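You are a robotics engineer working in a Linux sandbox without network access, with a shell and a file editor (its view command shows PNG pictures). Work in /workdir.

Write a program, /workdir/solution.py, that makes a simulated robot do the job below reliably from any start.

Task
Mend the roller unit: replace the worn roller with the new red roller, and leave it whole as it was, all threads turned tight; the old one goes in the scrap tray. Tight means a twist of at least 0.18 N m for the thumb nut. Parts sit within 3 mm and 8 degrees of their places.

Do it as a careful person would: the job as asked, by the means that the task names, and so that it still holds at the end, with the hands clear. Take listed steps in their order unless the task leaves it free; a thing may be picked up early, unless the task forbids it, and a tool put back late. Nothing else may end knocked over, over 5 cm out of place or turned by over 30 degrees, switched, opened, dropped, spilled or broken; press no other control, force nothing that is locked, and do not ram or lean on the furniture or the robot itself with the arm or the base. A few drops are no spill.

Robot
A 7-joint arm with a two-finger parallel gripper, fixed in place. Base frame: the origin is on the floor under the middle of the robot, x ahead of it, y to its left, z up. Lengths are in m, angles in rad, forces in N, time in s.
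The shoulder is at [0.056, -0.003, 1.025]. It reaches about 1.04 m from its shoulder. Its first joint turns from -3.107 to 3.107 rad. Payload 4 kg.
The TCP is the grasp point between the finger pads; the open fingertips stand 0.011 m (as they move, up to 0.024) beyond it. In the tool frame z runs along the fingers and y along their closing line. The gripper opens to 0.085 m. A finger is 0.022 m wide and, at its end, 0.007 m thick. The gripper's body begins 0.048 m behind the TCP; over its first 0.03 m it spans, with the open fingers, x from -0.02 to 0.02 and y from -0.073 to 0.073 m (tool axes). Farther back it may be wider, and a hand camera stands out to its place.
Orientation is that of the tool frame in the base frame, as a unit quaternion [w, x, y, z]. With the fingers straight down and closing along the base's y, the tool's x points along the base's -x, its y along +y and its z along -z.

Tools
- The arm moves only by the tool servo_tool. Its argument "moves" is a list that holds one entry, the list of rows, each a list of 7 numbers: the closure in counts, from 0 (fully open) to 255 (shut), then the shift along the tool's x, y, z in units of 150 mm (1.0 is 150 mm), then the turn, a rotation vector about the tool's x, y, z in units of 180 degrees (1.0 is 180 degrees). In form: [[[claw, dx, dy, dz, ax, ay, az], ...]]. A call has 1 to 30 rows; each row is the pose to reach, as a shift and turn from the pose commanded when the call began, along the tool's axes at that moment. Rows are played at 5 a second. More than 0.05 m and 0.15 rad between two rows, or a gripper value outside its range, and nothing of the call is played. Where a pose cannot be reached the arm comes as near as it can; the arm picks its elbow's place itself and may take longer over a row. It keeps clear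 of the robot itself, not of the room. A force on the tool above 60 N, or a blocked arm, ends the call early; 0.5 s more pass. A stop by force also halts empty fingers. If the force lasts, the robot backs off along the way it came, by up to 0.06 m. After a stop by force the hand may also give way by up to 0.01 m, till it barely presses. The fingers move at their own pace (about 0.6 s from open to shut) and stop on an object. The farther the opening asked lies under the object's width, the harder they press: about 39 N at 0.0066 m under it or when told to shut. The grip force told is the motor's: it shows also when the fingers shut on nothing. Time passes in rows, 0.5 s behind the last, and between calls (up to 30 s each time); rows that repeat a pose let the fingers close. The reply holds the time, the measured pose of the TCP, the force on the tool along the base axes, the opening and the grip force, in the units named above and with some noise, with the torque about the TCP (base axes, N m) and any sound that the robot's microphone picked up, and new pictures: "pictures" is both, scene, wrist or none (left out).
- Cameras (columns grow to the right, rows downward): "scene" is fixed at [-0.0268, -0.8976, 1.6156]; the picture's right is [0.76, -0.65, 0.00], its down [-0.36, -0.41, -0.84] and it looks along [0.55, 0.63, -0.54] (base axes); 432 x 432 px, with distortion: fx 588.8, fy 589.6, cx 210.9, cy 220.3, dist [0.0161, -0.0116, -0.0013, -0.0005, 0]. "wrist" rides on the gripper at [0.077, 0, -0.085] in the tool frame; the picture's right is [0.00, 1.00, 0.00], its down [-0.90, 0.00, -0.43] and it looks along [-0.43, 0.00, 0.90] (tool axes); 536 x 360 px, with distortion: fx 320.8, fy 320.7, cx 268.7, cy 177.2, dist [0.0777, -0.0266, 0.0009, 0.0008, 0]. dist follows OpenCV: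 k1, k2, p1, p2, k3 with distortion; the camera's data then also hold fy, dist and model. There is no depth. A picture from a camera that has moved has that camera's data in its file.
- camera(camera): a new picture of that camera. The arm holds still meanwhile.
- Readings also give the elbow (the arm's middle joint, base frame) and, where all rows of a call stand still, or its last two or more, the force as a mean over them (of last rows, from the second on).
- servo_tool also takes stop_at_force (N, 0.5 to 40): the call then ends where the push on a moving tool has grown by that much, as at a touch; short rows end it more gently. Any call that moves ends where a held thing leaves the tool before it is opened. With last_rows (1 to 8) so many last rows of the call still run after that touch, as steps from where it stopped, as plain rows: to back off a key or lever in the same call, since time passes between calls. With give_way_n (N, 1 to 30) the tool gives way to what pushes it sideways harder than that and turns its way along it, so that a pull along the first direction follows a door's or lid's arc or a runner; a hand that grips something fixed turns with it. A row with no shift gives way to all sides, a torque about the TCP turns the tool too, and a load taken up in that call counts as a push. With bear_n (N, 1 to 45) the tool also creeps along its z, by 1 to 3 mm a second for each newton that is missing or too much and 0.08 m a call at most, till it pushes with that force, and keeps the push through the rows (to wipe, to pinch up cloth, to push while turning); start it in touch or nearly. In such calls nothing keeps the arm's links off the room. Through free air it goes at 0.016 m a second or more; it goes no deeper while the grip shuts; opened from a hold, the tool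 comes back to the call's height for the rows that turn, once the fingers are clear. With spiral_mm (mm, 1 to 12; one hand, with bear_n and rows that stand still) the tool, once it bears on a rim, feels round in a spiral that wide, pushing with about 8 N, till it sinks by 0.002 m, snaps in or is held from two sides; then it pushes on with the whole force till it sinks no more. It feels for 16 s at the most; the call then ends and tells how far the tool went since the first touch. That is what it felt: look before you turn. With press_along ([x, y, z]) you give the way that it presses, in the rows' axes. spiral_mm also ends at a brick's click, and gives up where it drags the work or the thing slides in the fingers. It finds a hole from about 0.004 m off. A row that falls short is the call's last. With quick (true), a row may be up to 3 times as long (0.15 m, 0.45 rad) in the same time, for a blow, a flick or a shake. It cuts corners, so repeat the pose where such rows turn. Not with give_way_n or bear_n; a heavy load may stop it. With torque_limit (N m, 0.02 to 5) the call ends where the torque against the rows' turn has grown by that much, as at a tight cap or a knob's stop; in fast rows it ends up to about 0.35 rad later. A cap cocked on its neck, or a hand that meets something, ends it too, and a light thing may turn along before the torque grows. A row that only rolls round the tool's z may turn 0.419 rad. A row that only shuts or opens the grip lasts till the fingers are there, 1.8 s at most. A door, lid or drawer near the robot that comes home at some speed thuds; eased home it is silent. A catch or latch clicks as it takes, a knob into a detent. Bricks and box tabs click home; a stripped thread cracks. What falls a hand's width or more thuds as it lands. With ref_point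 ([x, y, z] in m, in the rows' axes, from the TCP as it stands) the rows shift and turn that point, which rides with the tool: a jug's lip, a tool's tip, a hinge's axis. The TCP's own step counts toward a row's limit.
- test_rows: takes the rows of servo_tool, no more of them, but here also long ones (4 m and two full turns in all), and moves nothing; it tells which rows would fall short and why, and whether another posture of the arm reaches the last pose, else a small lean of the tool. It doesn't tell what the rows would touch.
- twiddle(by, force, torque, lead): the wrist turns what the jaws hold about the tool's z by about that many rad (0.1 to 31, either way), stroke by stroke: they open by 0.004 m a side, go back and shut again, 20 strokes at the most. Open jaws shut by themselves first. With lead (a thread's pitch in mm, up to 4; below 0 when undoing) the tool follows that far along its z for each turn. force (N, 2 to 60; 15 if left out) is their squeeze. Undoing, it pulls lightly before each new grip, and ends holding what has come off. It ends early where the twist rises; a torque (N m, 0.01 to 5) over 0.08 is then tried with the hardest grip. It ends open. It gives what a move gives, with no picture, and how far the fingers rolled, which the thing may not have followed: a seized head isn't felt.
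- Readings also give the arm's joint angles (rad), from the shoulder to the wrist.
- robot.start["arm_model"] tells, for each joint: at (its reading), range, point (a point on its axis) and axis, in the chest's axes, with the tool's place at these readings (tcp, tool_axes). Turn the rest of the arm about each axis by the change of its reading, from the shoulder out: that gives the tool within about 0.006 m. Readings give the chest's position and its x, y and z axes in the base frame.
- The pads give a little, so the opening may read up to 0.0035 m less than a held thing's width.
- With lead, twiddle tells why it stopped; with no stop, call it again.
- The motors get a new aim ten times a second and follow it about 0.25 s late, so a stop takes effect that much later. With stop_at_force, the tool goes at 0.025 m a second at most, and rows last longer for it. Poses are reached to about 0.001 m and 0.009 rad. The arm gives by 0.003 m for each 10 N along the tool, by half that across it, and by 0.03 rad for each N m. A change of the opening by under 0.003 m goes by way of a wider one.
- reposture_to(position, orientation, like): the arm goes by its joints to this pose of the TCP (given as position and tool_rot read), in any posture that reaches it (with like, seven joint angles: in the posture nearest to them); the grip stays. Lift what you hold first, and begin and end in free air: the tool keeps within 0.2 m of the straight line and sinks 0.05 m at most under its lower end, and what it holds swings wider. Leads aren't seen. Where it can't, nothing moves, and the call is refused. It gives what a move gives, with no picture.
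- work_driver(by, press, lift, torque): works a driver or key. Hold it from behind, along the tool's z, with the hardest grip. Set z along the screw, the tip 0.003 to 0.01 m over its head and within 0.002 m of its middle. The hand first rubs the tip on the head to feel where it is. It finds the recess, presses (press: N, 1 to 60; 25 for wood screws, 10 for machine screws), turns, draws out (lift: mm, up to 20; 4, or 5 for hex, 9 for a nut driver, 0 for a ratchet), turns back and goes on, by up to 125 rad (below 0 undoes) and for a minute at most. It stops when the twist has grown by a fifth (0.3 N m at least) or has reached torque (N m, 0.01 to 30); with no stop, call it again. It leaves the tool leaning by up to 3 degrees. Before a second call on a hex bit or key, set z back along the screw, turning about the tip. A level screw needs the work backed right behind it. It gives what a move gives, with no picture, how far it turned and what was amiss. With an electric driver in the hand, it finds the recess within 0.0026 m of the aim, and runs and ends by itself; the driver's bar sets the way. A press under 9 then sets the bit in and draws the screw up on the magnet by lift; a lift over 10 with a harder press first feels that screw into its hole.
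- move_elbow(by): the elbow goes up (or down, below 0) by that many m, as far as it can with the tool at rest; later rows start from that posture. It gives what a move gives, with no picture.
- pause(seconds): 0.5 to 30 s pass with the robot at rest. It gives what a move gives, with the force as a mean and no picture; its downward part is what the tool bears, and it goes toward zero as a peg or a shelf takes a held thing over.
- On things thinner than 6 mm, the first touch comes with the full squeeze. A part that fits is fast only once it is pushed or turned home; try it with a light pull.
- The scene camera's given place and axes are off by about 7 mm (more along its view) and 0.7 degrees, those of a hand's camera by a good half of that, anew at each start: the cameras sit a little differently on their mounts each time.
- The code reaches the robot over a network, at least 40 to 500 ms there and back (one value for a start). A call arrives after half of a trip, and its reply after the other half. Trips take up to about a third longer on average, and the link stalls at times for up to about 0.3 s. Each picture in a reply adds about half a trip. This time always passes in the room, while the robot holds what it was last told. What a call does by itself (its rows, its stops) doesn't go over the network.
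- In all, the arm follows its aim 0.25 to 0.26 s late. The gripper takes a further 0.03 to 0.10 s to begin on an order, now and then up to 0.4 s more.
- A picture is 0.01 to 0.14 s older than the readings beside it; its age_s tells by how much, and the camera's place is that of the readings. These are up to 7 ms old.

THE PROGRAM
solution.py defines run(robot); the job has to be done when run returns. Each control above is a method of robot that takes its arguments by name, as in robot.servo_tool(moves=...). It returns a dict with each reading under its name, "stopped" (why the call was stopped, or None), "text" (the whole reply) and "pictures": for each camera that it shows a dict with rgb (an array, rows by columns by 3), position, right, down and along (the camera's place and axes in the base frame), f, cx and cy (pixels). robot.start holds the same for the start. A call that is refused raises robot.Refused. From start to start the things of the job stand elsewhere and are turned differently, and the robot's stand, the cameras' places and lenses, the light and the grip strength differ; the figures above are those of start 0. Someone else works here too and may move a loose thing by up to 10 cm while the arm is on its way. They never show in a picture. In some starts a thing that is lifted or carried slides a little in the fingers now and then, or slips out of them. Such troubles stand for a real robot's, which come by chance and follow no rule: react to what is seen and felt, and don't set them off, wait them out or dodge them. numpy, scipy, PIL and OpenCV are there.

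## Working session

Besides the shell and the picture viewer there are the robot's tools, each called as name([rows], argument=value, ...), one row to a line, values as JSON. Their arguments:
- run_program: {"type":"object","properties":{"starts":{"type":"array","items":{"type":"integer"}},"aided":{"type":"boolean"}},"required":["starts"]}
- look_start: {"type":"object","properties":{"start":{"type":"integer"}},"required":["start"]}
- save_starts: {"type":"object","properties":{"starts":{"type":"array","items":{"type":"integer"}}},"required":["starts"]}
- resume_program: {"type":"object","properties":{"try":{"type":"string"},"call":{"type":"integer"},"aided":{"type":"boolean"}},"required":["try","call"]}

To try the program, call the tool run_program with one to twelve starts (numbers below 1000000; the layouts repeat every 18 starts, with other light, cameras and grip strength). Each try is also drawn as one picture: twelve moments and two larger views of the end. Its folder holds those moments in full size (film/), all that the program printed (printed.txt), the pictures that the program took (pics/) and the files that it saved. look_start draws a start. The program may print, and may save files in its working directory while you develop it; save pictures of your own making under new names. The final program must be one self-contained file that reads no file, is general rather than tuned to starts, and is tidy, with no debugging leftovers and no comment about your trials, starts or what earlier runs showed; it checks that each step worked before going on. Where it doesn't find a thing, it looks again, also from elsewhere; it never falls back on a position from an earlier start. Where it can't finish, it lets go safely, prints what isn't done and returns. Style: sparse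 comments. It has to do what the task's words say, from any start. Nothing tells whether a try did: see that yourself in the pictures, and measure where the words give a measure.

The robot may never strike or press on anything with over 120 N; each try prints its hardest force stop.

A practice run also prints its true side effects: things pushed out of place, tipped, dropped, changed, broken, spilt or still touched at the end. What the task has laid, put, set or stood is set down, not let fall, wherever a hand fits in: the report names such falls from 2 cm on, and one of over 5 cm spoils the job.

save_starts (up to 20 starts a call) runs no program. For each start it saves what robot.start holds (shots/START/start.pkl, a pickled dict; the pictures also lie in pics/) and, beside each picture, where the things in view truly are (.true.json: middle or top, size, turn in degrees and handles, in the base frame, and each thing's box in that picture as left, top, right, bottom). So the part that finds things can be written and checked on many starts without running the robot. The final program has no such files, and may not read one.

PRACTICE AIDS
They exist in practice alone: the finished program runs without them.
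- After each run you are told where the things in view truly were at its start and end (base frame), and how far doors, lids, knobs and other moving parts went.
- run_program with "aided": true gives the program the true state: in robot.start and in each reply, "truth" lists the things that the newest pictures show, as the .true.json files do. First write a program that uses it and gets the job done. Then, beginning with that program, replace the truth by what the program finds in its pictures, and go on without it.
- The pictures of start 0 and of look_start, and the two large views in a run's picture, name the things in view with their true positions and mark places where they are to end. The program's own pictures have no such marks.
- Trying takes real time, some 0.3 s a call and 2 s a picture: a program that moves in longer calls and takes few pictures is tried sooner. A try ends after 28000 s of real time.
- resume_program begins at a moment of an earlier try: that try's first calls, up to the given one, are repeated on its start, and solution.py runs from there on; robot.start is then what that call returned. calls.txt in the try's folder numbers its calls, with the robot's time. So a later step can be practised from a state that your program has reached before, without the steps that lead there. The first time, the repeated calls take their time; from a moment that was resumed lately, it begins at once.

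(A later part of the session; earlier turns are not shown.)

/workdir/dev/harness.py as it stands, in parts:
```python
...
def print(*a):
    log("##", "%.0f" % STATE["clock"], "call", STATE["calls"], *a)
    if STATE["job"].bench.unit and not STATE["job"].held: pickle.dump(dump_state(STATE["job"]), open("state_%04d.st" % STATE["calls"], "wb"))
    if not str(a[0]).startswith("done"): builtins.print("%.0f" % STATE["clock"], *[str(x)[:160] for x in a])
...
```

run_program(starts=[200,201,202,203,204,205,206,207,208,209,210,211], aided=false)

```text
start 200: the program ran to its end; ended at 1112 s after 456 calls; force stops 0; side effects: none; picture: runs/036_start200/film.png
truly, at the start (base frame, m): red roller middle [0.651, -0.205, 0.765], turned 111.0 degrees; knurled roller middle [0.56, -0.05, 0.791], turned -90.0 degrees; guide roller middle [0.56, -0.094, 0.791], turned -90.0 degrees; top plate middle [0.56, -0.05, 0.834], turned -90.0 degrees; finger guard middle [0.56, -0.05, 0.855], turned -90.0 degrees; thumb nut middle [0.56, 0.038, 0.857], turned -90.0 degrees; thumb nut middle [0.56, -0.138, 0.857], turned -90.0 degrees; worn roller middle [0.56, -0.006, 0.791], turned -90.0 degrees; unit scrap top [0.423, 0.223, 0.744], turned -83.0 degrees
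truly, at the end (base frame, m): red roller middle [0.56, -0.006, 0.791], turned 111.0 degrees; knurled roller middle [0.56, -0.05, 0.791], turned -90.0 degrees; guide roller middle [0.56, -0.094, 0.791], turned -90.0 degrees; top plate middle [0.56, -0.05, 0.834], turned -90.0 degrees; finger guard middle [0.561, -0.05, 0.855], turned -90.0 degrees; thumb nut middle [0.56, 0.038, 0.857], turned -105.0 degrees; thumb nut middle [0.56, -0.138, 0.857], turned -127.0 degrees; worn roller middle [0.423, 0.222, 0.769], turned 8.0 degrees; unit scrap top [0.423, 0.223, 0.744], turned -83.0 degrees; scrap tray middle [0.423, 0.223, 0.759], turned -83.0 degrees
done: find the unit, the tray and the red roller
done: take off the left thumb nut
done: take off the right thumb nut
done: take off the finger guard
done: take off the left spacer sleeve
done: take off the right spacer sleeve
done: take off the top plate
done: tell which roller is worn
done: take off the thrust collar
done: put the worn roller in the scrap tray
done: fit the red roller
done: fit the thrust collar
done: fit the top plate
done: fit the right spacer sleeve
done: fit the left spacer sleeve
done: fit the finger guard
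done: fit the right thumb nut
done: fit the left thumb nut
done: tighten the left thumb nut
done: tighten the right thumb nut
done: check the finished unit
done: check the scrap tray

start 201: the program ran to its end; ended at 1116 s after 471 calls; force stops 0; side effects: none; picture: runs/036_start201/film.png
truly, at the start (base frame, m): red roller middle [0.669, -0.258, 0.765], turned 137.0 degrees; knurled roller middle [0.66, -0.05, 0.791], turned -90.0 degrees; guide roller middle [0.66, -0.094, 0.791], turned -90.0 degrees; top plate middle [0.66, -0.05, 0.834], turned -90.0 degrees; finger guard middle [0.66, -0.05, 0.855], turned -90.0 degrees; spacer sleeve middle [0.66, -0.138, 0.838], turned -90.0 degrees; thumb nut middle [0.66, 0.038, 0.857], turned -90.0 degrees; thumb nut middle [0.66, -0.138, 0.857], turned -90.0 degrees; worn roller middle [0.66, -0.006, 0.791], turned -90.0 degrees; unit scrap top [0.627, 0.278, 0.744], turned -81.0 degrees
truly, at the end (base frame, m): red roller middle [0.66, -0.006, 0.791], turned 137.0 degrees; knurled roller middle [0.66, -0.05, 0.791], turned -90.0 degrees; guide roller middle [0.66, -0.094, 0.791], turned -90.0 degrees; top plate middle [0.661, -0.05, 0.834], turned -90.0 degrees; finger guard middle [0.66, -0.05, 0.855], turned -90.0 degrees; spacer sleeve middle [0.661, -0.138, 0.838], turned -89.0 degrees; thumb nut middle [0.66, 0.038, 0.857], turned -108.0 degrees; thumb nut middle [0.66, -0.138, 0.857], turned -130.0 degrees; worn roller middle [0.627, 0.276, 0.769], turned 9.0 degrees; unit scrap top [0.627, 0.278, 0.744], turned -81.0 degrees; scrap tray middle [0.627, 0.278, 0.759], turned -81.0 degrees
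done: find the unit, the tray and the red roller
done: take off the left thumb nut
done: take off the right thumb nut
done: take off the finger guard
done: take off the left spacer sleeve
done: take off the right spacer sleeve
done: take off the top plate
done: tell which roller is worn
done: take off the thrust collar
done: put the worn roller in the scrap tray
done: fit the red roller
done: fit the thrust collar
done: fit the top plate
done: fit the right spacer sleeve
done: fit the left spacer sleeve
done: fit the finger guard
done: fit the right thumb nut
done: fit the left thumb nut
done: tighten the left thumb nut
done: tighten the right thumb nut
done: check the finished unit
done: check the scrap tray

start 202: the program ran to its end; ended at 1065 s after 452 calls; force stops 0; side effects: none; picture: runs/036_start202/film.png
truly, at the start (base frame, m): red roller middle [0.672, -0.32, 0.765], turned -159.0 degrees; knurled roller middle [0.66, -0.05, 0.791], turned -90.0 degrees; guide roller middle [0.66, -0.094, 0.791], turned -90.0 degrees; top plate middle [0.66, -0.05, 0.834], turned -90.0 degrees; finger guard middle [0.66, -0.05, 0.855], turned -90.0 degrees; thumb nut middle [0.66, 0.038, 0.857], turned -90.0 degrees; thumb nut middle [0.66, -0.138, 0.857], turned -90.0 degrees; worn roller middle [0.66, -0.006, 0.791], turned -90.0 degrees; unit scrap top [0.639, 0.3, 0.744], turned -125.0 degrees
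truly, at the end (base frame, m): red roller middle [0.66, -0.006, 0.791], turned -159.0 degrees; knurled roller middle [0.66, -0.05, 0.791], turned -90.0 degrees; guide roller middle [0.66, -0.094, 0.791], turned -90.0 degrees; top plate middle [0.661, -0.05, 0.834], turned -90.0 degrees; finger guard middle [0.66, -0.05, 0.855], turned -90.0 degrees; thumb nut middle [0.66, 0.038, 0.857], turned -111.0 degrees; thumb nut middle [0.66, -0.138, 0.857], turned -139.0 degrees; worn roller middle [0.638, 0.299, 0.769], turned -35.0 degrees; unit scrap top [0.639, 0.3, 0.744], turned -125.0 degrees; scrap tray middle [0.639, 0.3, 0.759], turned -125.0 degrees; roller unit leaflet middle [0.906, 0.01, 0.873], turned -96.0 degrees
done: find the unit, the tray and the red roller
done: take off the left thumb nut
done: take off the right thumb nut
done: take off the finger guard
done: take off the left spacer sleeve
done: take off the right spacer sleeve
done: take off the top plate
done: tell which roller is worn
done: take off the thrust collar
done: put the worn roller in the scrap tray
done: fit the red roller
done: fit the thrust collar
done: fit the top plate
done: fit the right spacer sleeve
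done: fit the left spacer sleeve
done: fit the finger guard
done: fit the right thumb nut
done: fit the left thumb nut
done: tighten the left thumb nut
done: tighten the right thumb nut
done: check the finished unit
done: check the scrap tray

start 203: the program ran to its end; ended at 1079 s after 464 calls; force stops 0; side effects: none; picture: runs/036_start203/film.png
truly, at the start (base frame, m): red roller middle [0.639, -0.355, 0.765], turned 155.0 degrees; knurled roller middle [0.56, -0.2, 0.791], turned -90.0 degrees; guide roller middle [0.56, -0.244, 0.791], turned -90.0 degrees; top plate middle [0.56, -0.2, 0.834], turned -90.0 degrees; finger guard middle [0.56, -0.2, 0.855], turned -90.0 degrees; spacer sleeve middle [0.56, -0.288, 0.838], turned -90.0 degrees; thumb nut middle [0.56, -0.112, 0.857], turned -90.0 degrees; thumb nut middle [0.56, -0.288, 0.857], turned -90.0 degrees; worn roller middle [0.56, -0.156, 0.791], turned -90.0 degrees; unit scrap top [0.436, 0.008, 0.744], turned -87.0 degrees
truly, at the end (base frame, m): red roller middle [0.56, -0.156, 0.791], turned 155.0 degrees; knurled roller middle [0.56, -0.2, 0.791], turned -90.0 degrees; guide roller middle [0.56, -0.244, 0.791], turned -90.0 degrees; top plate middle [0.56, -0.2, 0.834], turned -90.0 degrees; finger guard middle [0.561, -0.2, 0.855], turned -90.0 degrees; spacer sleeve middle [0.56, -0.288, 0.838], turned -89.0 degrees; thumb nut middle [0.56, -0.112, 0.857], turned -127.0 degrees; thumb nut middle [0.56, -0.288, 0.857], turned -114.0 degrees; worn roller middle [0.435, 0.007, 0.769], turned 3.0 degrees; unit scrap top [0.436, 0.008, 0.744], turned -87.0 degrees; scrap tray middle [0.436, 0.008, 0.759], turned -87.0 degrees
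done: find the unit, the tray and the red roller
done: take off the left thumb nut
done: take off the right thumb nut
done: take off the finger guard
done: take off the left spacer sleeve
done: take off the right spacer sleeve
done: take off the top plate
done: tell which roller is worn
done: take off the thrust collar
done: put the worn roller in the scrap tray
done: fit the red roller
done: fit the thrust collar
done: fit the top plate
done: fit the right spacer sleeve
done: fit the left spacer sleeve
done: fit the finger guard
right thumb nut: the fingers did not close on it
done: fit the right thumb nut
done: fit the left thumb nut
done: tighten the left thumb nut
done: tighten the right thumb nut
done: check the finished unit
done: check the scrap tray

start 204: the program ran to its end; ended at 1388 s after 555 calls; force stops 0; side effects: none; picture: runs/036_start204/film.png
truly, at the start (base frame, m): red roller middle [0.626, -0.112, 0.765], turned -83.0 degrees; knurled roller middle [0.71, -0.15, 0.791], turned -90.0 degrees; guide roller middle [0.71, -0.194, 0.791], turned -90.0 degrees; top plate middle [0.71, -0.15, 0.834], turned -90.0 degrees; finger guard middle [0.71, -0.15, 0.855], turned -90.0 degrees; spacer sleeve middle [0.71, -0.238, 0.838], turned -90.0 degrees; thumb nut middle [0.71, -0.062, 0.857], turned -90.0 degrees; thumb nut middle [0.71, -0.238, 0.857], turned -90.0 degrees; worn roller middle [0.71, -0.106, 0.791], turned -90.0 degrees; unit scrap top [0.602, 0.171, 0.744], turned -91.0 degrees
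truly, at the end (base frame, m): red roller middle [0.71, -0.106, 0.791], turned -91.0 degrees; knurled roller middle [0.71, -0.15, 0.791], turned -90.0 degrees; guide roller middle [0.71, -0.194, 0.791], turned -90.0 degrees; top plate middle [0.711, -0.15, 0.834], turned -90.0 degrees; finger guard middle [0.71, -0.15, 0.855], turned -90.0 degrees; thumb nut middle [0.71, -0.062, 0.857], turned -127.0 degrees; thumb nut middle [0.71, -0.238, 0.857], turned 86.0 degrees; worn roller middle [0.602, 0.17, 0.769], turned -2.0 degrees; unit scrap top [0.602, 0.171, 0.744], turned -91.0 degrees; scrap tray middle [0.602, 0.171, 0.759], turned -91.0 degrees
done: find the unit, the tray and the red roller
left thumb nut: it slipped out of the fingers
done: take off the left thumb nut
done: take off the right thumb nut
done: take off the finger guard
done: take off the left spacer sleeve
done: take off the right spacer sleeve
done: take off the top plate
done: tell which roller is worn
done: take off the thrust collar
done: put the worn roller in the scrap tray
red roller: it has slid in the fingers
red roller: it slipped out of the fingers
red roller: the arm falls short
done: fit the red roller
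done: fit the thrust collar
done: fit the top plate
done: fit the right spacer sleeve
done: fit the left spacer sleeve
done: fit the finger guard
done: fit the right thumb nut
done: fit the left thumb nut
done: tighten the left thumb nut
done: tighten the right thumb nut
done: check the finished unit
done: check the scrap tray

start 205: the program ran to its end; ended at 1270 s after 481 calls; force stops 0; side effects: none; picture: runs/036_start205/film.png
truly, at the start (base frame, m): red roller middle [0.725, -0.272, 0.765], turned -75.0 degrees; knurled roller middle [0.71, 0.0, 0.791], turned -90.0 degrees; guide roller middle [0.71, -0.044, 0.791], turned -90.0 degrees; top plate middle [0.71, 0.0, 0.834], turned -90.0 degrees; finger guard middle [0.71, 0.0, 0.855], turned -90.0 degrees; spacer sleeve middle [0.71, 0.088, 0.838], turned -90.0 degrees; thumb nut middle [0.71, 0.088, 0.857], turned -90.0 degrees; thumb nut middle [0.71, -0.088, 0.857], turned -90.0 degrees; worn roller middle [0.71, 0.044, 0.791], turned -90.0 degrees; unit scrap top [0.737, 0.358, 0.744], turned -107.0 degrees
truly, at the end (base frame, m): red roller middle [0.71, 0.044, 0.791], turned -75.0 degrees; knurled roller middle [0.71, 0.0, 0.791], turned -90.0 degrees; guide roller middle [0.71, -0.044, 0.791], turned -90.0 degrees; top plate middle [0.71, -0.001, 0.834], turned -90.0 degrees; finger guard middle [0.71, 0.001, 0.855], turned -90.0 degrees; thumb nut middle [0.71, 0.088, 0.857], turned -126.0 degrees; thumb nut middle [0.71, -0.088, 0.857], turned -115.0 degrees; worn roller middle [0.745, 0.363, 0.769], turned -16.0 degrees; unit scrap top [0.737, 0.358, 0.744], turned -107.0 degrees; scrap tray middle [0.737, 0.358, 0.759], turned -107.0 degrees
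done: find the unit, the tray and the red roller
done: take off the left thumb nut
done: take off the right thumb nut
done: take off the finger guard
done: take off the left spacer sleeve
done: take off the right spacer sleeve
done: take off the top plate
done: tell which roller is worn
done: take off the thrust collar
done: put the worn roller in the scrap tray
done: fit the red roller
done: fit the thrust collar
done: fit the top plate
done: fit the right spacer sleeve
done: fit the left spacer sleeve
done: fit the finger guard
done: fit the right thumb nut
done: fit the left thumb nut
done: tighten the left thumb nut
done: tighten the right thumb nut
done: check the finished unit
done: check the scrap tray

start 206: the program ran to its end; ended at 1155 s after 460 calls; force stops 0; side effects: none; picture: runs/036_start206/film.png
truly, at the start (base frame, m): red roller middle [0.388, -0.241, 0.765], turned 24.0 degrees; knurled roller middle [0.56, -0.05, 0.791], turned -90.0 degrees; guide roller middle [0.56, -0.094, 0.791], turned -90.0 degrees; top plate middle [0.56, -0.05, 0.834], turned -90.0 degrees; finger guard middle [0.56, -0.05, 0.855], turned -90.0 degrees; spacer sleeve middle [0.56, 0.038, 0.838], turned -90.0 degrees; spacer sleeve middle [0.56, -0.138, 0.838], turned -90.0 degrees; thumb nut middle [0.56, 0.038, 0.857], turned -90.0 degrees; thumb nut middle [0.56, -0.138, 0.857], turned -90.0 degrees; worn roller middle [0.56, -0.006, 0.791], turned -90.0 degrees
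truly, at the end (base frame, m): red roller middle [0.56, -0.006, 0.791], turned 24.0 degrees; knurled roller middle [0.56, -0.05, 0.791], turned -90.0 degrees; guide roller middle [0.56, -0.094, 0.791], turned -90.0 degrees; top plate middle [0.561, -0.05, 0.834], turned -90.0 degrees; finger guard middle [0.56, -0.049, 0.855], turned -90.0 degrees; spacer sleeve middle [0.56, 0.038, 0.838], turned -90.0 degrees; spacer sleeve middle [0.56, -0.138, 0.838], turned -90.0 degrees; thumb nut middle [0.56, 0.038, 0.857], turned -109.0 degrees; thumb nut middle [0.56, -0.138, 0.857], turned -126.0 degrees; worn roller middle [0.473, 0.201, 0.769], turned 25.0 degrees; unit scrap top [0.472, 0.202, 0.744], turned -66.0 degrees; scrap tray middle [0.472, 0.202, 0.759], turned -66.0 degrees; roller unit leaflet middle [0.767, -0.056, 0.873], turned -104.0 degrees
done: find the unit, the tray and the red roller
done: take off the left thumb nut
done: take off the right thumb nut
done: take off the finger guard
done: take off the left spacer sleeve
done: take off the right spacer sleeve
done: take off the top plate
done: tell which roller is worn
done: take off the thrust collar
done: put the worn roller in the scrap tray
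done: fit the red roller
done: fit the thrust collar
done: fit the top plate
done: fit the right spacer sleeve
done: fit the left spacer sleeve
done: fit the finger guard
done: fit the right thumb nut
done: fit the left thumb nut
done: tighten the left thumb nut
done: tighten the right thumb nut
done: check the finished unit
done: check the scrap tray

start 207: the program ran to its end; ended at 1230 s after 515 calls; force stops 0; side effects: none; picture: runs/036_start207/film.png
truly, at the start (base frame, m): red roller middle [0.66, -0.228, 0.765], turned -143.0 degrees; knurled roller middle [0.66, -0.05, 0.791], turned -90.0 degrees; guide roller middle [0.66, -0.094, 0.791], turned -90.0 degrees; top plate middle [0.66, -0.05, 0.834], turned -90.0 degrees; finger guard middle [0.66, -0.05, 0.855], turned -90.0 degrees; spacer sleeve middle [0.66, 0.038, 0.838], turned -90.0 degrees; spacer sleeve middle [0.66, -0.138, 0.838], turned -90.0 degrees; thumb nut middle [0.66, 0.038, 0.857], turned -90.0 degrees; thumb nut middle [0.66, -0.138, 0.857], turned -90.0 degrees; worn roller middle [0.66, -0.006, 0.791], turned -90.0 degrees; unit scrap top [0.683, 0.231, 0.744], turned -98.0 degrees; scrap tray middle [0.683, 0.231, 0.759], turned -98.0 degrees
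truly, at the end (base frame, m): red roller middle [0.66, -0.006, 0.791], turned 128.0 degrees; knurled roller middle [0.66, -0.05, 0.791], turned -90.0 degrees; guide roller middle [0.66, -0.094, 0.791], turned -90.0 degrees; top plate middle [0.661, -0.05, 0.834], turned -90.0 degrees; finger guard middle [0.66, -0.05, 0.855], turned -90.0 degrees; spacer sleeve middle [0.66, 0.038, 0.838], turned -91.0 degrees; spacer sleeve middle [0.661, -0.138, 0.838], turned -91.0 degrees; thumb nut middle [0.66, 0.038, 0.857], turned -109.0 degrees; thumb nut middle [0.66, -0.138, 0.857], turned -128.0 degrees; worn roller middle [0.682, 0.23, 0.769], turned -8.0 degrees; unit scrap top [0.683, 0.231, 0.744], turned -98.0 degrees; scrap tray middle [0.683, 0.231, 0.759], turned -98.0 degrees; roller unit leaflet middle [0.956, -0.072, 0.873], turned -84.0 degrees
done: find the unit, the tray and the red roller
done: take off the left thumb nut
done: take off the right thumb nut
done: take off the finger guard
done: take off the left spacer sleeve
done: take off the right spacer sleeve
done: take off the top plate
done: tell which roller is worn
done: take off the thrust collar
done: put the worn roller in the scrap tray
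red roller: it has slid in the fingers
done: fit the red roller
done: fit the thrust collar
done: fit the top plate
right spacer sleeve: the fingers did not close on it
done: fit the right spacer sleeve
done: fit the left spacer sleeve
done: fit the finger guard
done: fit the right thumb nut
done: fit the left thumb nut
done: tighten the left thumb nut
done: tighten the right thumb nut
done: check the finished unit
done: check the scrap tray

start 208: the program ran to its end; ended at 1336 s after 553 calls; force stops 0; side effects: none; picture: runs/036_start208/film.png
truly, at the start (base frame, m): red roller middle [0.77, 0.051, 0.765], turned -84.0 degrees; knurled roller middle [0.71, 0.0, 0.791], turned -90.0 degrees; guide roller middle [0.71, -0.044, 0.791], turned -90.0 degrees; top plate middle [0.71, 0.0, 0.834], turned -90.0 degrees; finger guard middle [0.71, 0.0, 0.855], turned -90.0 degrees; spacer sleeve middle [0.71, -0.088, 0.838], turned -90.0 degrees; thumb nut middle [0.71, 0.088, 0.857], turned -90.0 degrees; thumb nut middle [0.71, -0.088, 0.857], turned -90.0 degrees; worn roller middle [0.71, 0.044, 0.791], turned -90.0 degrees; unit scrap top [0.62, 0.264, 0.744], turned -127.0 degrees; scrap tray middle [0.62, 0.264, 0.759], turned -127.0 degrees
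truly, at the end (base frame, m): red roller middle [0.71, 0.044, 0.791], turned -159.0 degrees; knurled roller middle [0.71, 0.0, 0.791], turned -90.0 degrees; guide roller middle [0.71, -0.044, 0.791], turned -90.0 degrees; top plate middle [0.71, -0.001, 0.834], turned -90.0 degrees; finger guard middle [0.711, 0.0, 0.855], turned -90.0 degrees; spacer sleeve middle [0.711, -0.088, 0.838], turned -90.0 degrees; thumb nut middle [0.71, 0.088, 0.857], turned -104.0 degrees; thumb nut middle [0.71, -0.088, 0.857], turned -118.0 degrees; worn roller middle [0.618, 0.264, 0.769], turned -37.0 degrees; unit scrap top [0.62, 0.264, 0.744], turned -127.0 degrees; scrap tray middle [0.62, 0.264, 0.759], turned -127.0 degrees
done: find the unit, the tray and the red roller
done: take off the left thumb nut
done: take off the right thumb nut
done: take off the finger guard
done: take off the left spacer sleeve
right spacer sleeve: it slipped out of the fingers
done: take off the right spacer sleeve
done: take off the top plate
done: tell which roller is worn
done: take off the thrust collar
done: put the worn roller in the scrap tray
done: fit the red roller
done: fit the thrust collar
done: fit the top plate
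right spacer sleeve: it slipped out of the fingers
right spacer sleeve: the fingers did not close on it
done: fit the right spacer sleeve
done: fit the left spacer sleeve
done: fit the finger guard
done: fit the right thumb nut
left thumb nut: it has slid in the fingers
done: fit the left thumb nut
done: tighten the left thumb nut
done: tighten the right thumb nut
done: check the finished unit
done: check the scrap tray

start 209: the program ran to its end; ended at 1118 s after 473 calls; force stops 0; side effects: none; picture: runs/036_start209/film.png
truly, at the start (base frame, m): red roller middle [0.65, -0.098, 0.765], turned 138.0 degrees; knurled roller middle [0.56, -0.15, 0.791], turned -90.0 degrees; guide roller middle [0.56, -0.194, 0.791], turned -90.0 degrees; top plate middle [0.56, -0.15, 0.834], turned -90.0 degrees; finger guard middle [0.56, -0.15, 0.855], turned -90.0 degrees; thumb nut middle [0.56, -0.062, 0.857], turned -90.0 degrees; thumb nut middle [0.56, -0.238, 0.857], turned -90.0 degrees; worn roller middle [0.56, -0.106, 0.791], turned -90.0 degrees; unit scrap top [0.468, 0.118, 0.744], turned -121.0 degrees; scrap tray middle [0.468, 0.118, 0.759], turned -121.0 degrees
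truly, at the end (base frame, m): red roller middle [0.56, -0.106, 0.791], turned 139.0 degrees; knurled roller middle [0.56, -0.15, 0.791], turned -90.0 degrees; guide roller middle [0.56, -0.194, 0.791], turned -90.0 degrees; top plate middle [0.56, -0.15, 0.834], turned -90.0 degrees; finger guard middle [0.56, -0.15, 0.855], turned -90.0 degrees; thumb nut middle [0.56, -0.062, 0.857], turned -116.0 degrees; thumb nut middle [0.56, -0.238, 0.857], turned 80.0 degrees; worn roller middle [0.467, 0.119, 0.769], turned -31.0 degrees; unit scrap top [0.468, 0.118, 0.744], turned -121.0 degrees; scrap tray middle [0.468, 0.118, 0.759], turned -121.0 degrees
done: find the unit, the tray and the red roller
done: take off the left thumb nut
done: take off the right thumb nut
done: take off the finger guard
done: take off the left spacer sleeve
done: take off the right spacer sleeve
done: take off the top plate
done: tell which roller is worn
done: take off the thrust collar
done: put the worn roller in the scrap tray
done: fit the red roller
done: fit the thrust collar
done: fit the top plate
done: fit the right spacer sleeve
done: fit the left spacer sleeve
done: fit the finger guard
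done: fit the right thumb nut
done: fit the left thumb nut
done: tighten the left thumb nut
done: tighten the right thumb nut
done: check the finished unit
done: check the scrap tray

start 210: the program ran to its end; ended at 1195 s after 480 calls; force stops 0; side effects: none; picture: runs/036_start210/film.png
truly, at the start (base frame, m): red roller middle [0.771, 0.023, 0.765], turned 121.0 degrees; knurled roller middle [0.66, -0.1, 0.791], turned -90.0 degrees; guide roller middle [0.66, -0.144, 0.791], turned -90.0 degrees; top plate middle [0.66, -0.1, 0.834], turned -90.0 degrees; finger guard middle [0.66, -0.1, 0.855], turned -90.0 degrees; spacer sleeve middle [0.66, -0.012, 0.838], turned -90.0 degrees; thumb nut middle [0.66, -0.012, 0.857], turned -90.0 degrees; thumb nut middle [0.66, -0.188, 0.857], turned -90.0 degrees; worn roller middle [0.66, -0.056, 0.791], turned -90.0 degrees; unit scrap top [0.729, 0.267, 0.744], turned -84.0 degrees; scrap tray middle [0.729, 0.267, 0.759], turned -84.0 degrees
truly, at the end (base frame, m): red roller middle [0.66, -0.056, 0.791], turned 121.0 degrees; knurled roller middle [0.66, -0.1, 0.791], turned -90.0 degrees; guide roller middle [0.66, -0.144, 0.791], turned -90.0 degrees; top plate middle [0.659, -0.1, 0.834], turned -90.0 degrees; finger guard middle [0.66, -0.1, 0.855], turned -90.0 degrees; thumb nut middle [0.66, -0.012, 0.857], turned -112.0 degrees; thumb nut middle [0.66, -0.188, 0.857], turned 81.0 degrees; worn roller middle [0.732, 0.267, 0.769], turned 6.0 degrees; unit scrap top [0.729, 0.267, 0.744], turned -84.0 degrees; scrap tray middle [0.729, 0.267, 0.759], turned -84.0 degrees; roller unit leaflet middle [0.945, -0.082, 0.873], turned -89.0 degrees
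done: find the unit, the tray and the red roller
done: take off the left thumb nut
done: take off the right thumb nut
done: take off the finger guard
done: take off the left spacer sleeve
done: take off the right spacer sleeve
done: take off the top plate
done: tell which roller is worn
done: take off the thrust collar
done: put the worn roller in the scrap tray
done: fit the red roller
done: fit the thrust collar
done: fit the top plate
done: fit the right spacer sleeve
done: fit the left spacer sleeve
done: fit the finger guard
done: fit the right thumb nut
done: fit the left thumb nut
done: tighten the left thumb nut
done: tighten the right thumb nut
done: check the finished unit
done: check the scrap tray

start 211: the program ran to its end; ended at 1091 s after 477 calls; force stops 0; side effects: none; picture: runs/036_start211/film.png
truly, at the start (base frame, m): red roller middle [0.673, -0.295, 0.765], turned 159.0 degrees; knurled roller middle [0.71, -0.05, 0.791], turned -90.0 degrees; guide roller middle [0.71, -0.094, 0.791], turned -90.0 degrees; top plate middle [0.71, -0.05, 0.834], turned -90.0 degrees; finger guard middle [0.71, -0.05, 0.855], turned -90.0 degrees; thumb nut middle [0.71, 0.038, 0.857], turned -90.0 degrees; thumb nut middle [0.71, -0.138, 0.857], turned -90.0 degrees; worn roller middle [0.71, -0.006, 0.791], turned -90.0 degrees; unit scrap top [0.612, 0.299, 0.744], turned -95.0 degrees
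truly, at the end (base frame, m): red roller middle [0.71, -0.006, 0.791], turned 159.0 degrees; knurled roller middle [0.71, -0.05, 0.791], turned -90.0 degrees; guide roller middle [0.71, -0.094, 0.791], turned -90.0 degrees; top plate middle [0.711, -0.049, 0.834], turned -90.0 degrees; finger guard middle [0.71, -0.05, 0.855], turned -90.0 degrees; spacer sleeve middle [0.71, -0.139, 0.838], turned -90.0 degrees; thumb nut middle [0.71, 0.038, 0.857], turned -107.0 degrees; thumb nut middle [0.71, -0.138, 0.857], turned -121.0 degrees; worn roller middle [0.611, 0.3, 0.769], turned -5.0 degrees; unit scrap top [0.612, 0.299, 0.744], turned -95.0 degrees; scrap tray middle [0.612, 0.299, 0.759], turned -95.0 degrees
done: find the unit, the tray and the red roller
done: take off the left thumb nut
done: take off the right thumb nut
done: take off the finger guard
done: take off the left spacer sleeve
done: take off the right spacer sleeve
done: take off the top plate
done: tell which roller is worn
done: take off the thrust collar
done: put the worn roller in the scrap tray
done: fit the red roller
done: fit the thrust collar
done: fit the top plate
done: fit the right spacer sleeve
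done: fit the left spacer sleeve
done: fit the finger guard
done: fit the right thumb nut
done: fit the left thumb nut
done: tighten the left thumb nut
done: tighten the right thumb nut
done: check the finished unit
done: check the scrap tray
```

```bash
cd /workdir; cat /tmp/f.py; python3 /tmp/f.py $(ls runs | grep ^036_); ls runs/036_start204 runs/036_start204/film
```

```text
import cv2,glob,numpy as np,sys
ims=[]
for r in sys.argv[1:]:
    f=sorted(glob.glob('/workdir/runs/%s/film/*.png'%r))[-1]; im=cv2.imread(f); im=cv2.resize(im,(400,400),interpolation=cv2.INTER_CUBIC)
    cv2.putText(im,r,(3,14),0,.5,(0,255,255),1); ims.append(im)
while len(ims)%4: ims.append(ims[0]*0)
cv2.imwrite('/tmp/b.png',np.vstack([np.hstack(ims[k:k+4]) for k in range(0,len(ims),4)]))
runs/036_start204:
calls.txt
film
film.png
pics
printed.txt
solution.py

runs/036_start204/film:
00_0s.png
01_38s.png
02_93s.png
03_139s.png
04_212s.png
05_336s.png
06_473s.png
07_726s.png
08_848s.png
09_995s.png
10_1237s.png
11_1388s.png
```

View /tmp/b.png

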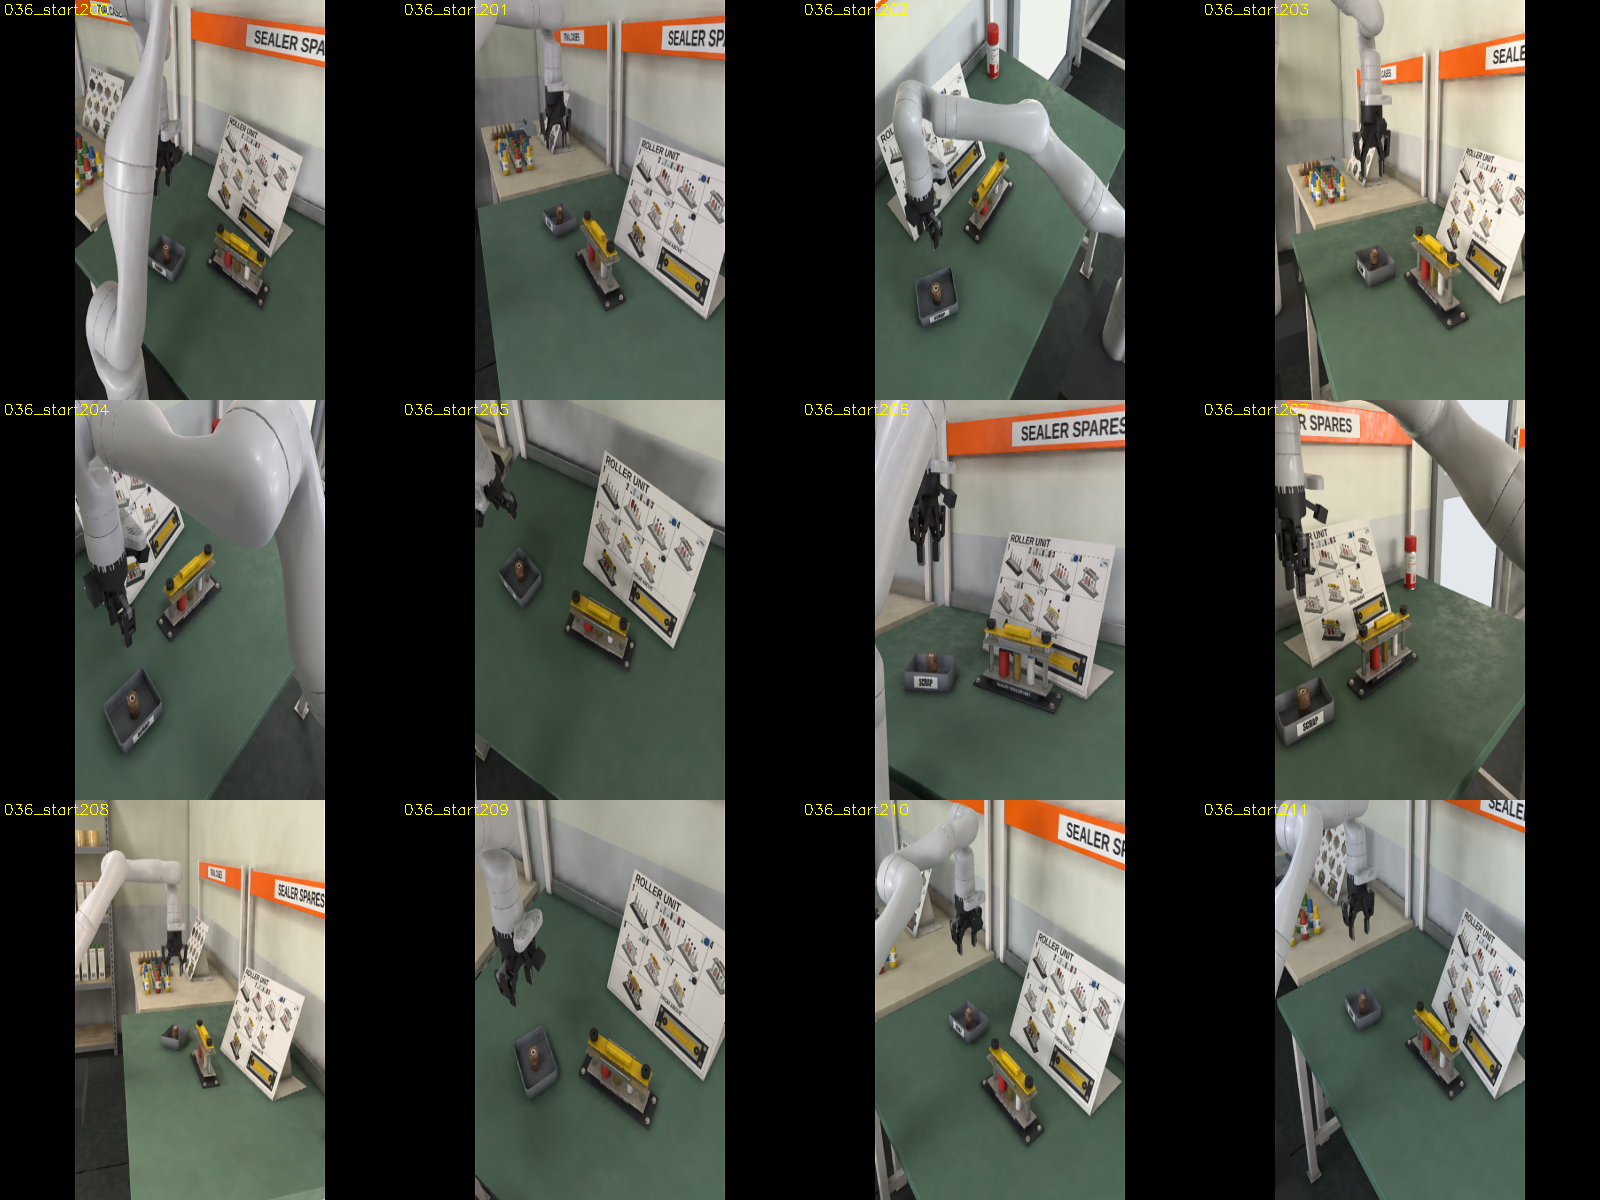

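```bash
cd /workdir; cat runs/036_start204/printed.txt | head -30; head -3 runs/036_start204/calls.txt; awk 'NR>=215 && NR<=345' runs/036_start204/calls.txt | cut -c1-220; cat dev/harness.py; cat dev/lg.sh
```

```text
done: find the unit, the tray and the red roller
left thumb nut: it slipped out of the fingers
done: take off the left thumb nut
done: take off the right thumb nut
done: take off the finger guard
done: take off the left spacer sleeve
done: take off the right spacer sleeve
done: take off the top plate
done: tell which roller is worn
done: take off the thrust collar
done: put the worn roller in the scrap tray
red roller: it has slid in the fingers
red roller: it slipped out of the fingers
red roller: the arm falls short
done: fit the red roller
done: fit the thrust collar
done: fit the top plate
done: fit the right spacer sleeve
done: fit the left spacer sleeve
done: fit the finger guard
done: fit the right thumb nut
done: fit the left thumb nut
done: tighten the left thumb nut
done: tighten the right thumb nut
done: check the finished unit
done: check the scrap tray
1 1.0 s servo_tool
2 4.3 s reposture_to
3 6.7 s servo_tool
215 560.8 s servo_tool
216 563.5 s servo_tool
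217 564.3 s servo_tool
218 565.6 s servo_tool
219 568.3 s servo_tool
220 571.2 s servo_tool
221 574.2 s servo_tool
222 576.8 s servo_tool
223 578.1 s servo_tool
224 580.0 s servo_tool
225 581.3 s servo_tool
226 582.8 s servo_tool
227 583.7 s servo_tool
228 585.4 s servo_tool
229 588.7 s servo_tool
230 589.6 s servo_tool
231 592.2 s servo_tool
232 593.1 s servo_tool
233 594.4 s servo_tool
234 597.3 s servo_tool
235 608.7 s servo_tool
236 611.8 s servo_tool
237 614.5 s servo_tool
238 615.8 s servo_tool
239 617.7 s servo_tool
240 619.3 s servo_tool
241 620.8 s servo_tool
242 621.7 s servo_tool
243 623.1 s servo_tool
244 627.8 s servo_tool
245 628.7 s servo_tool
246 630.3 s servo_tool
247 631.8 s servo_tool
248 632.7 s servo_tool
249 635.3 s servo_tool
250 636.2 s servo_tool
251 637.2 s servo_tool
252 638.5 s servo_tool
253 640.5 s servo_tool
254 644.7 s servo_tool
255 648.0 s servo_tool
256 650.6 s servo_tool
257 651.9 s servo_tool
258 653.9 s servo_tool
259 655.2 s servo_tool
260 656.7 s servo_tool
261 657.5 s servo_tool
262 659.1 s servo_tool
263 664.7 s servo_tool
264 666.0 s servo_tool
265 666.8 s servo_tool
266 668.7 s servo_tool
267 673.0 s servo_tool
268 673.9 s servo_tool
269 676.5 s servo_tool
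270 677.8 s servo_tool
271 682.3 s servo_tool
272 687.0 s servo_tool
273 689.9 s servo_tool
274 692.5 s servo_tool
275 693.7 s servo_tool
276 695.8 s servo_tool
277 697.3 s servo_tool
278 701.4 s servo_tool
279 702.3 s servo_tool
280 704.3 s servo_tool
281 706.2 s servo_tool
282 707.0 s servo_tool
283 711.3 s servo_tool
284 712.2 s servo_tool
285 714.7 s servo_tool
286 715.6 s servo_tool
287 717.4 s servo_tool
288 719.3 s servo_tool
289 722.0 s servo_tool
290 722.8 s servo_tool
291 725.7 s servo_tool
292 729.1 s servo_tool
293 730.7 s servo_tool
294 732.0 s servo_tool
295 733.9 s servo_tool
296 735.5 s servo_tool
297 737.0 s servo_tool
298 737.9 s servo_tool
299 740.3 s servo_tool
300 742.1 s servo_tool
301 744.0 s servo_tool
302 746.1 s servo_tool
303 747.8 s servo_tool
304 749.7 s servo_tool
305 750.6 s servo_tool
306 753.0 s servo_tool
307 755.4 s servo_tool
308 756.3 s servo_tool
309 759.6 s servo_tool
310 763.1 s servo_tool
311 764.4 s servo_tool
312 766.3 s servo_tool
313 770.6 s servo_tool
314 773.7 s servo_tool
315 776.2 s servo_tool
316 777.5 s servo_tool
317 780.0 s servo_tool
318 781.6 s servo_tool
319 784.5 s servo_tool
320 785.4 s servo_tool
321 787.9 s servo_tool
322 788.8 s servo_tool
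323 789.6 s servo_tool
324 790.9 s servo_tool
325 792.8 s servo_tool
326 795.7 s servo_tool
327 801.2 s servo_tool
328 804.8 s servo_tool
329 808.2 s servo_tool
330 810.3 s servo_tool
331 815.8 s servo_tool
332 821.2 s servo_tool
333 824.0 s servo_tool
334 825.9 s reposture_to
335 831.4 s servo_tool
336 835.0 s servo_tool
337 836.3 s servo_tool
338 838.1 s servo_tool
339 839.7 s servo_tool
340 841.2 s servo_tool
341 842.1 s servo_tool
342 844.6 s servo_tool
343 845.5 s servo_tool
344 848.0 s servo_tool
345 848.9 s servo_tool


# ---------------------------------------------------------------- test harness
import base64, zlib, builtins, os, pickle, sys, traceback
_run, _evidence = run, evidence
LOG = open("log.txt", "w", buffering=1)
CFG = dict(budget=6000, calls=3500)
STATE = dict(job=None, clock=0, calls=0, pics=0)
def log(*a): builtins.print(*a, file=LOG)
def dump_state(job):
    b = job.bench
    return dict(level=b.level, unit=(b.unit.p, b.unit.R), bare=np.packbits(b.inland < 0), eye=(job.arm.eye.p, job.arm.eye.R), opening=job.arm.opening, model=job.arm.robot.start["arm_model"],
                parts=[q.pose and (q.pose.p, q.pose.R, q.lost, q.station) for q in b.parts], known=len(b.fixed) < len(FRAME) + 3)
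def load_state(robot, d):
    tap = Tap(robot); tap.start = dict(robot.start, arm_model=d["model"], pictures=dict(wrist=dict(position=(0, 0, 0), right=(1, 0, 0), down=(0, 1, 0), along=(0, 0, 1))))
    job = Job(tap); b = job.bench; b.level = d["level"]; job.place_unit(Pose(*d["unit"])); job.arm.eye = Pose(*d["eye"]); job.arm.opening = d["opening"]
    bare = np.unpackbits(d["bare"])[:b.inland.size].reshape(b.inland.shape)
    b.bare = bare > 0; b.inland = b.CELL * (cv2.distanceTransform(1 - bare, cv2.DIST_L2, 5) - cv2.distanceTransform(bare, cv2.DIST_L2, 5))
    for q, v in zip(b.parts, d["parts"]):
        if v: q.pose, q.lost, q.station = Pose(v[0], v[1]), v[2], v[3]
    if d["known"]: del b.fixed[len(FRAME) + SHAFTS.index(job.worn.station)]
    return job
def drops(wanted, seed=None, chance=1.0, most=99):
    left = [most]
    """Open the fingers somewhere on a carry; wanted maps a part's name to the number of drops."""
    rng = np.random.default_rng(seed if seed is not None else int.from_bytes(os.urandom(4), "little"))
    def meddle(tap, name, kw):
        job, f, who = STATE["job"], sys._getframe(2), []
        while f and len(who) < 6: who.append(f.f_code.co_name); f = f.f_back
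        if name != "servo_tool" or not job.held or "travel" not in who or not wanted.get(job.held.name): return
        rows = kw["moves"][0]
        if len(rows) < 5 or (job.arm.pose * job.grip).p[2] < job.bench.level + 0.06 and "insert" not in who and "scrap" not in who: return
        if rng.random() > chance or left[0] <= 0: return
        wanted[job.held.name] -= 1; left[0] -= 1
        k = int(rng.integers(1, len(rows) - 1)) if "insert" in who else int(rng.integers(1, max(2, int(len(rows) * 0.6))))
        if rng.random() < 0.35: k = len(rows) - 1 - int(rng.integers(0, 3)) if "insert" in who else int(rng.integers(0, 3))
        rows = rows + [rows[-1]] * 2
        wide = float(max(0, 255 * (1 - (job.arm.gap + 0.008) / WIDEST)))
        kw["moves"] = [rows[:k] + [[wide] + r[1:] for r in rows[k:k + 2]] + [[255.0] + rows[k + 1][1:]] * 4]
        log("## DROP", job.held.name, "row", k, "of", len(rows)); builtins.print("%.0f" % STATE["clock"], "DROP", job.held.name, who[2:5])
    CFG["meddle"] = meddle
def print(*a):
    log("##", "%.0f" % STATE["clock"], "call", STATE["calls"], *a)
    if STATE["job"].bench.unit and not STATE["job"].held: pickle.dump(dump_state(STATE["job"]), open("state_%04d.st" % STATE["calls"], "wb"))
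    if not str(a[0]).startswith("done"): builtins.print("%.0f" % STATE["clock"], *[str(x)[:160] for x in a])
def evidence(view, part, pose, blockers=()):
    e = _evidence(view, part, pose, blockers)
    if sys._getframe(1).f_code.co_name != "<listcomp>" and sys._getframe(1).f_code.co_name != "tumbled" and (e > 0.25 or sys._getframe(1).f_code.co_name != "sightings"):
        log("     ev", sys._getframe(1).f_code.co_name, part.name, "%.2f" % e, np.round(pose.p, 4), "h %.3f up %.2f" % (pose.heading, pose.R[2, 2]))
    return e
_tumbled = tumbled
def tumbled(views, part, near, obstacles):
    s, pose = _tumbled(views, part, near, obstacles)
    log("     ev tumbled", part.name, "%.2f" % s, np.round(pose.out(UP * part.size[2] / 2), 4), "h %.3f tilt %.0f" % (pose.heading, np.degrees(np.arccos(np.clip(pose.R[2, 2], -1, 1)))))
    return s, pose
class Spent(BaseException): pass
class Tap:
    def __init__(s, robot):
        s.robot, s.start, s.Refused = robot, robot.start, robot.Refused
    def __getattr__(s, name):
        def call(**kw):
            if STATE["clock"] > CFG["budget"] or STATE["calls"] > CFG["calls"]: raise Spent()
            if "meddle" in CFG: CFG["meddle"](s, name, kw)
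            f, who = sys._getframe(1), []
            while f and len(who) < 7 and f.f_code.co_name not in ("run", "<lambda>"):
                who.append(f.f_code.co_name); f = f.f_back
            r = getattr(s.robot, name)(**kw)
            STATE["clock"] = r["clock"]; STATE["calls"] += 1
            w, x, y, z = r["tool_rot"]; R = Rotation.from_quat([x, y, z, w]).as_matrix()
            log(STATE["calls"], "%.1f" % r["clock"], "<".join(w_ for w_ in who if w_ not in ("play", "follow", "stay")), len(kw["moves"][0]) if "moves" in kw else name,
                {k: v for k, v in kw.items() if k not in ("moves", "like")} or "", r["position"], "yaw %.3f tilt %.3f" % (yaw_of(R), np.arccos(min(1, -R[2, 2]))), "J[%s]" % " ".join("%.1f" % a for a in r["joint angles"]),
                "F", r["contact_force"], "M", r["moment"], "gap", r["finger_gap"], r["grasp_force"], "STOP %s" % r["stopped"] if r.get("stopped") else "",
                *[l for l in r["text"].split("\n") if l.split(":")[0] not in KNOWN and not l.startswith(("joints allow", "mean force", "stops so far", "stopped in row"))])
            for P in r.get("pictures", {}).values():
                STATE["pics"] += 1; job = STATE["job"]
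                n = "%03d_%s" % (STATE["pics"], [w_ for w_ in who if w_ not in ("play", "stay", "look", "view_from", "view_of_unit", "<listcomp>")][0])
                pickle.dump(dict(P=P, p=vec(*r["position"]), R=R, gap=r["finger_gap"], eye=(job.arm.eye.p, job.arm.eye.R), truth=r.get("truth"), clock=r["clock"],
                                 unit=job.bench.unit and (job.bench.unit.p, job.bench.unit.R), held=job.held and (job.held.name, job.grip.p, job.grip.R),
                                 parts={q.name: (q.pose.p, q.pose.R, q.lost, q.station) for q in job.bench.parts if q.pose}), open(n + ".pkl", "wb"))
                log("   PIC", n, "; ".join("%s %s y%s t%s" % (t["name"], t.get("centre", t.get("top")), t.get("yaw"), t.get("tilt")) for t in r.get("truth") or [] if "knurled" not in t["name"] and "guide" not in t["name"]))
            return r
        return call
KNOWN = {"clock", "position", "tool_rot", "contact_force", "moment", "finger_gap", "grasp_force", "joint angles", "elbow", "chest position", "chest axes", "stopped", ""}
_init = Job.__init__
def _hook(self, robot): STATE["job"] = self; _init(self, robot)
Job.__init__ = _hook
def run(robot):
    try:
        if "resume" in CFG: CFG["resume"](load_state(robot, pickle.loads(zlib.decompress(base64.b64decode(CFG["state"])))))
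        else: _run(Tap(robot))
    except Spent: builtins.print("BUDGET SPENT")
    except Exception: traceback.print_exc(file=LOG); builtins.print(traceback.format_exc()[-700:])
    builtins.print("clock %(clock).0f calls %(calls)d pics %(pics)d" % STATE)
#!/bin/bash
# lg.sh run from to [width]: log lines between two clock values, shortened
awk -v a=$2 -v b=$3 '/^[0-9]+ [0-9.]+ /{t=$2} t>=a && t<=b' /workdir/runs/$1/log.txt | sed 's/joints allow a turn.*//; s/mean force: [^]]*]//; s/stopped in row \([0-9]*\): the force.*/force r\1/; s/<transfer//; s/<_resume//; s/stop_at_force/saf/; s/ M \[[^]]*\]//; s/ j7 [-0-9.]*//; s/\(PIC [^ ]*\) .*/\1/' | sed "s/{'pictures': 'wrist'}//" | cut -c1-${4:-210}
```

View /workdir/runs/036_start204/film.png

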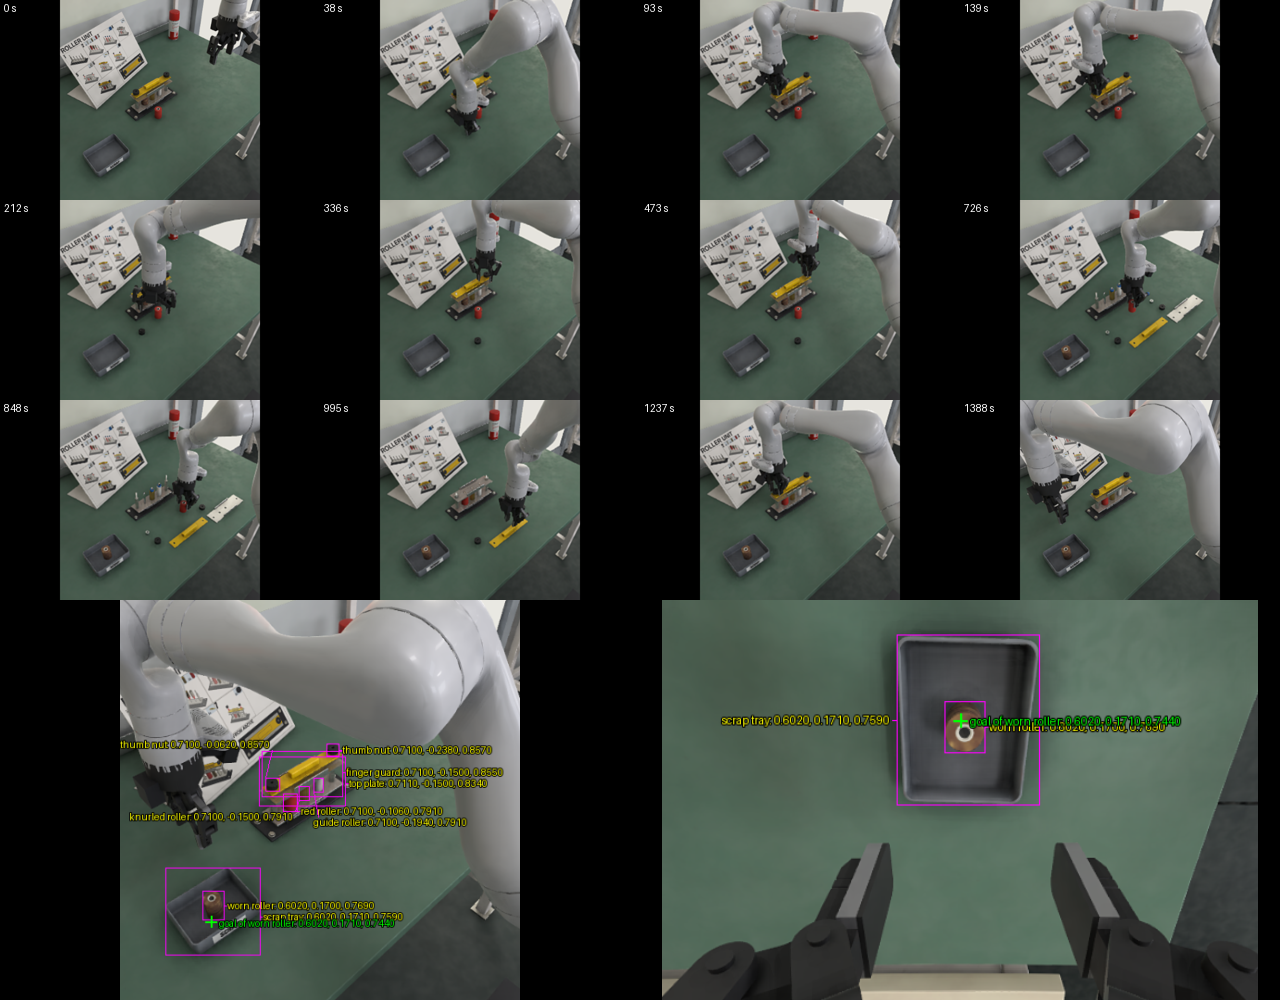

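```bash
cd /workdir; cat > solution.py <<'EOF'
def run(robot):
    print(robot.start["text"])
EOF
grep -n "reposture" runs/031_start105/calls.txt runs/036_start204/calls.txt; ls runs/036_start204/pics | tail -70 | head -40
```

```text
runs/031_start105/calls.txt:2:2 13.7 s reposture_to
runs/031_start105/calls.txt:272:272 612.1 s reposture_to
runs/036_start204/calls.txt:2:2 4.3 s reposture_to
runs/036_start204/calls.txt:334:334 825.9 s reposture_to
329_wrist.json
329_wrist.png
331_wrist.json
331_wrist.png
337_wrist.json
337_wrist.png
346_wrist.json
346_wrist.png
353_wrist.json
353_wrist.png
356_wrist.json
356_wrist.png
369_wrist.json
369_wrist.png
391_wrist.json
391_wrist.png
393_wrist.json
393_wrist.png
400_wrist.json
400_wrist.png
406_wrist.json
406_wrist.png
409_wrist.json
409_wrist.png
416_wrist.json
416_wrist.png
422_wrist.json
422_wrist.png
425_wrist.json
425_wrist.png
430_wrist.json
430_wrist.png
435_wrist.json
435_wrist.png
438_wrist.json
438_wrist.png
446_wrist.json
446_wrist.png
452_wrist.json
452_wrist.png
```

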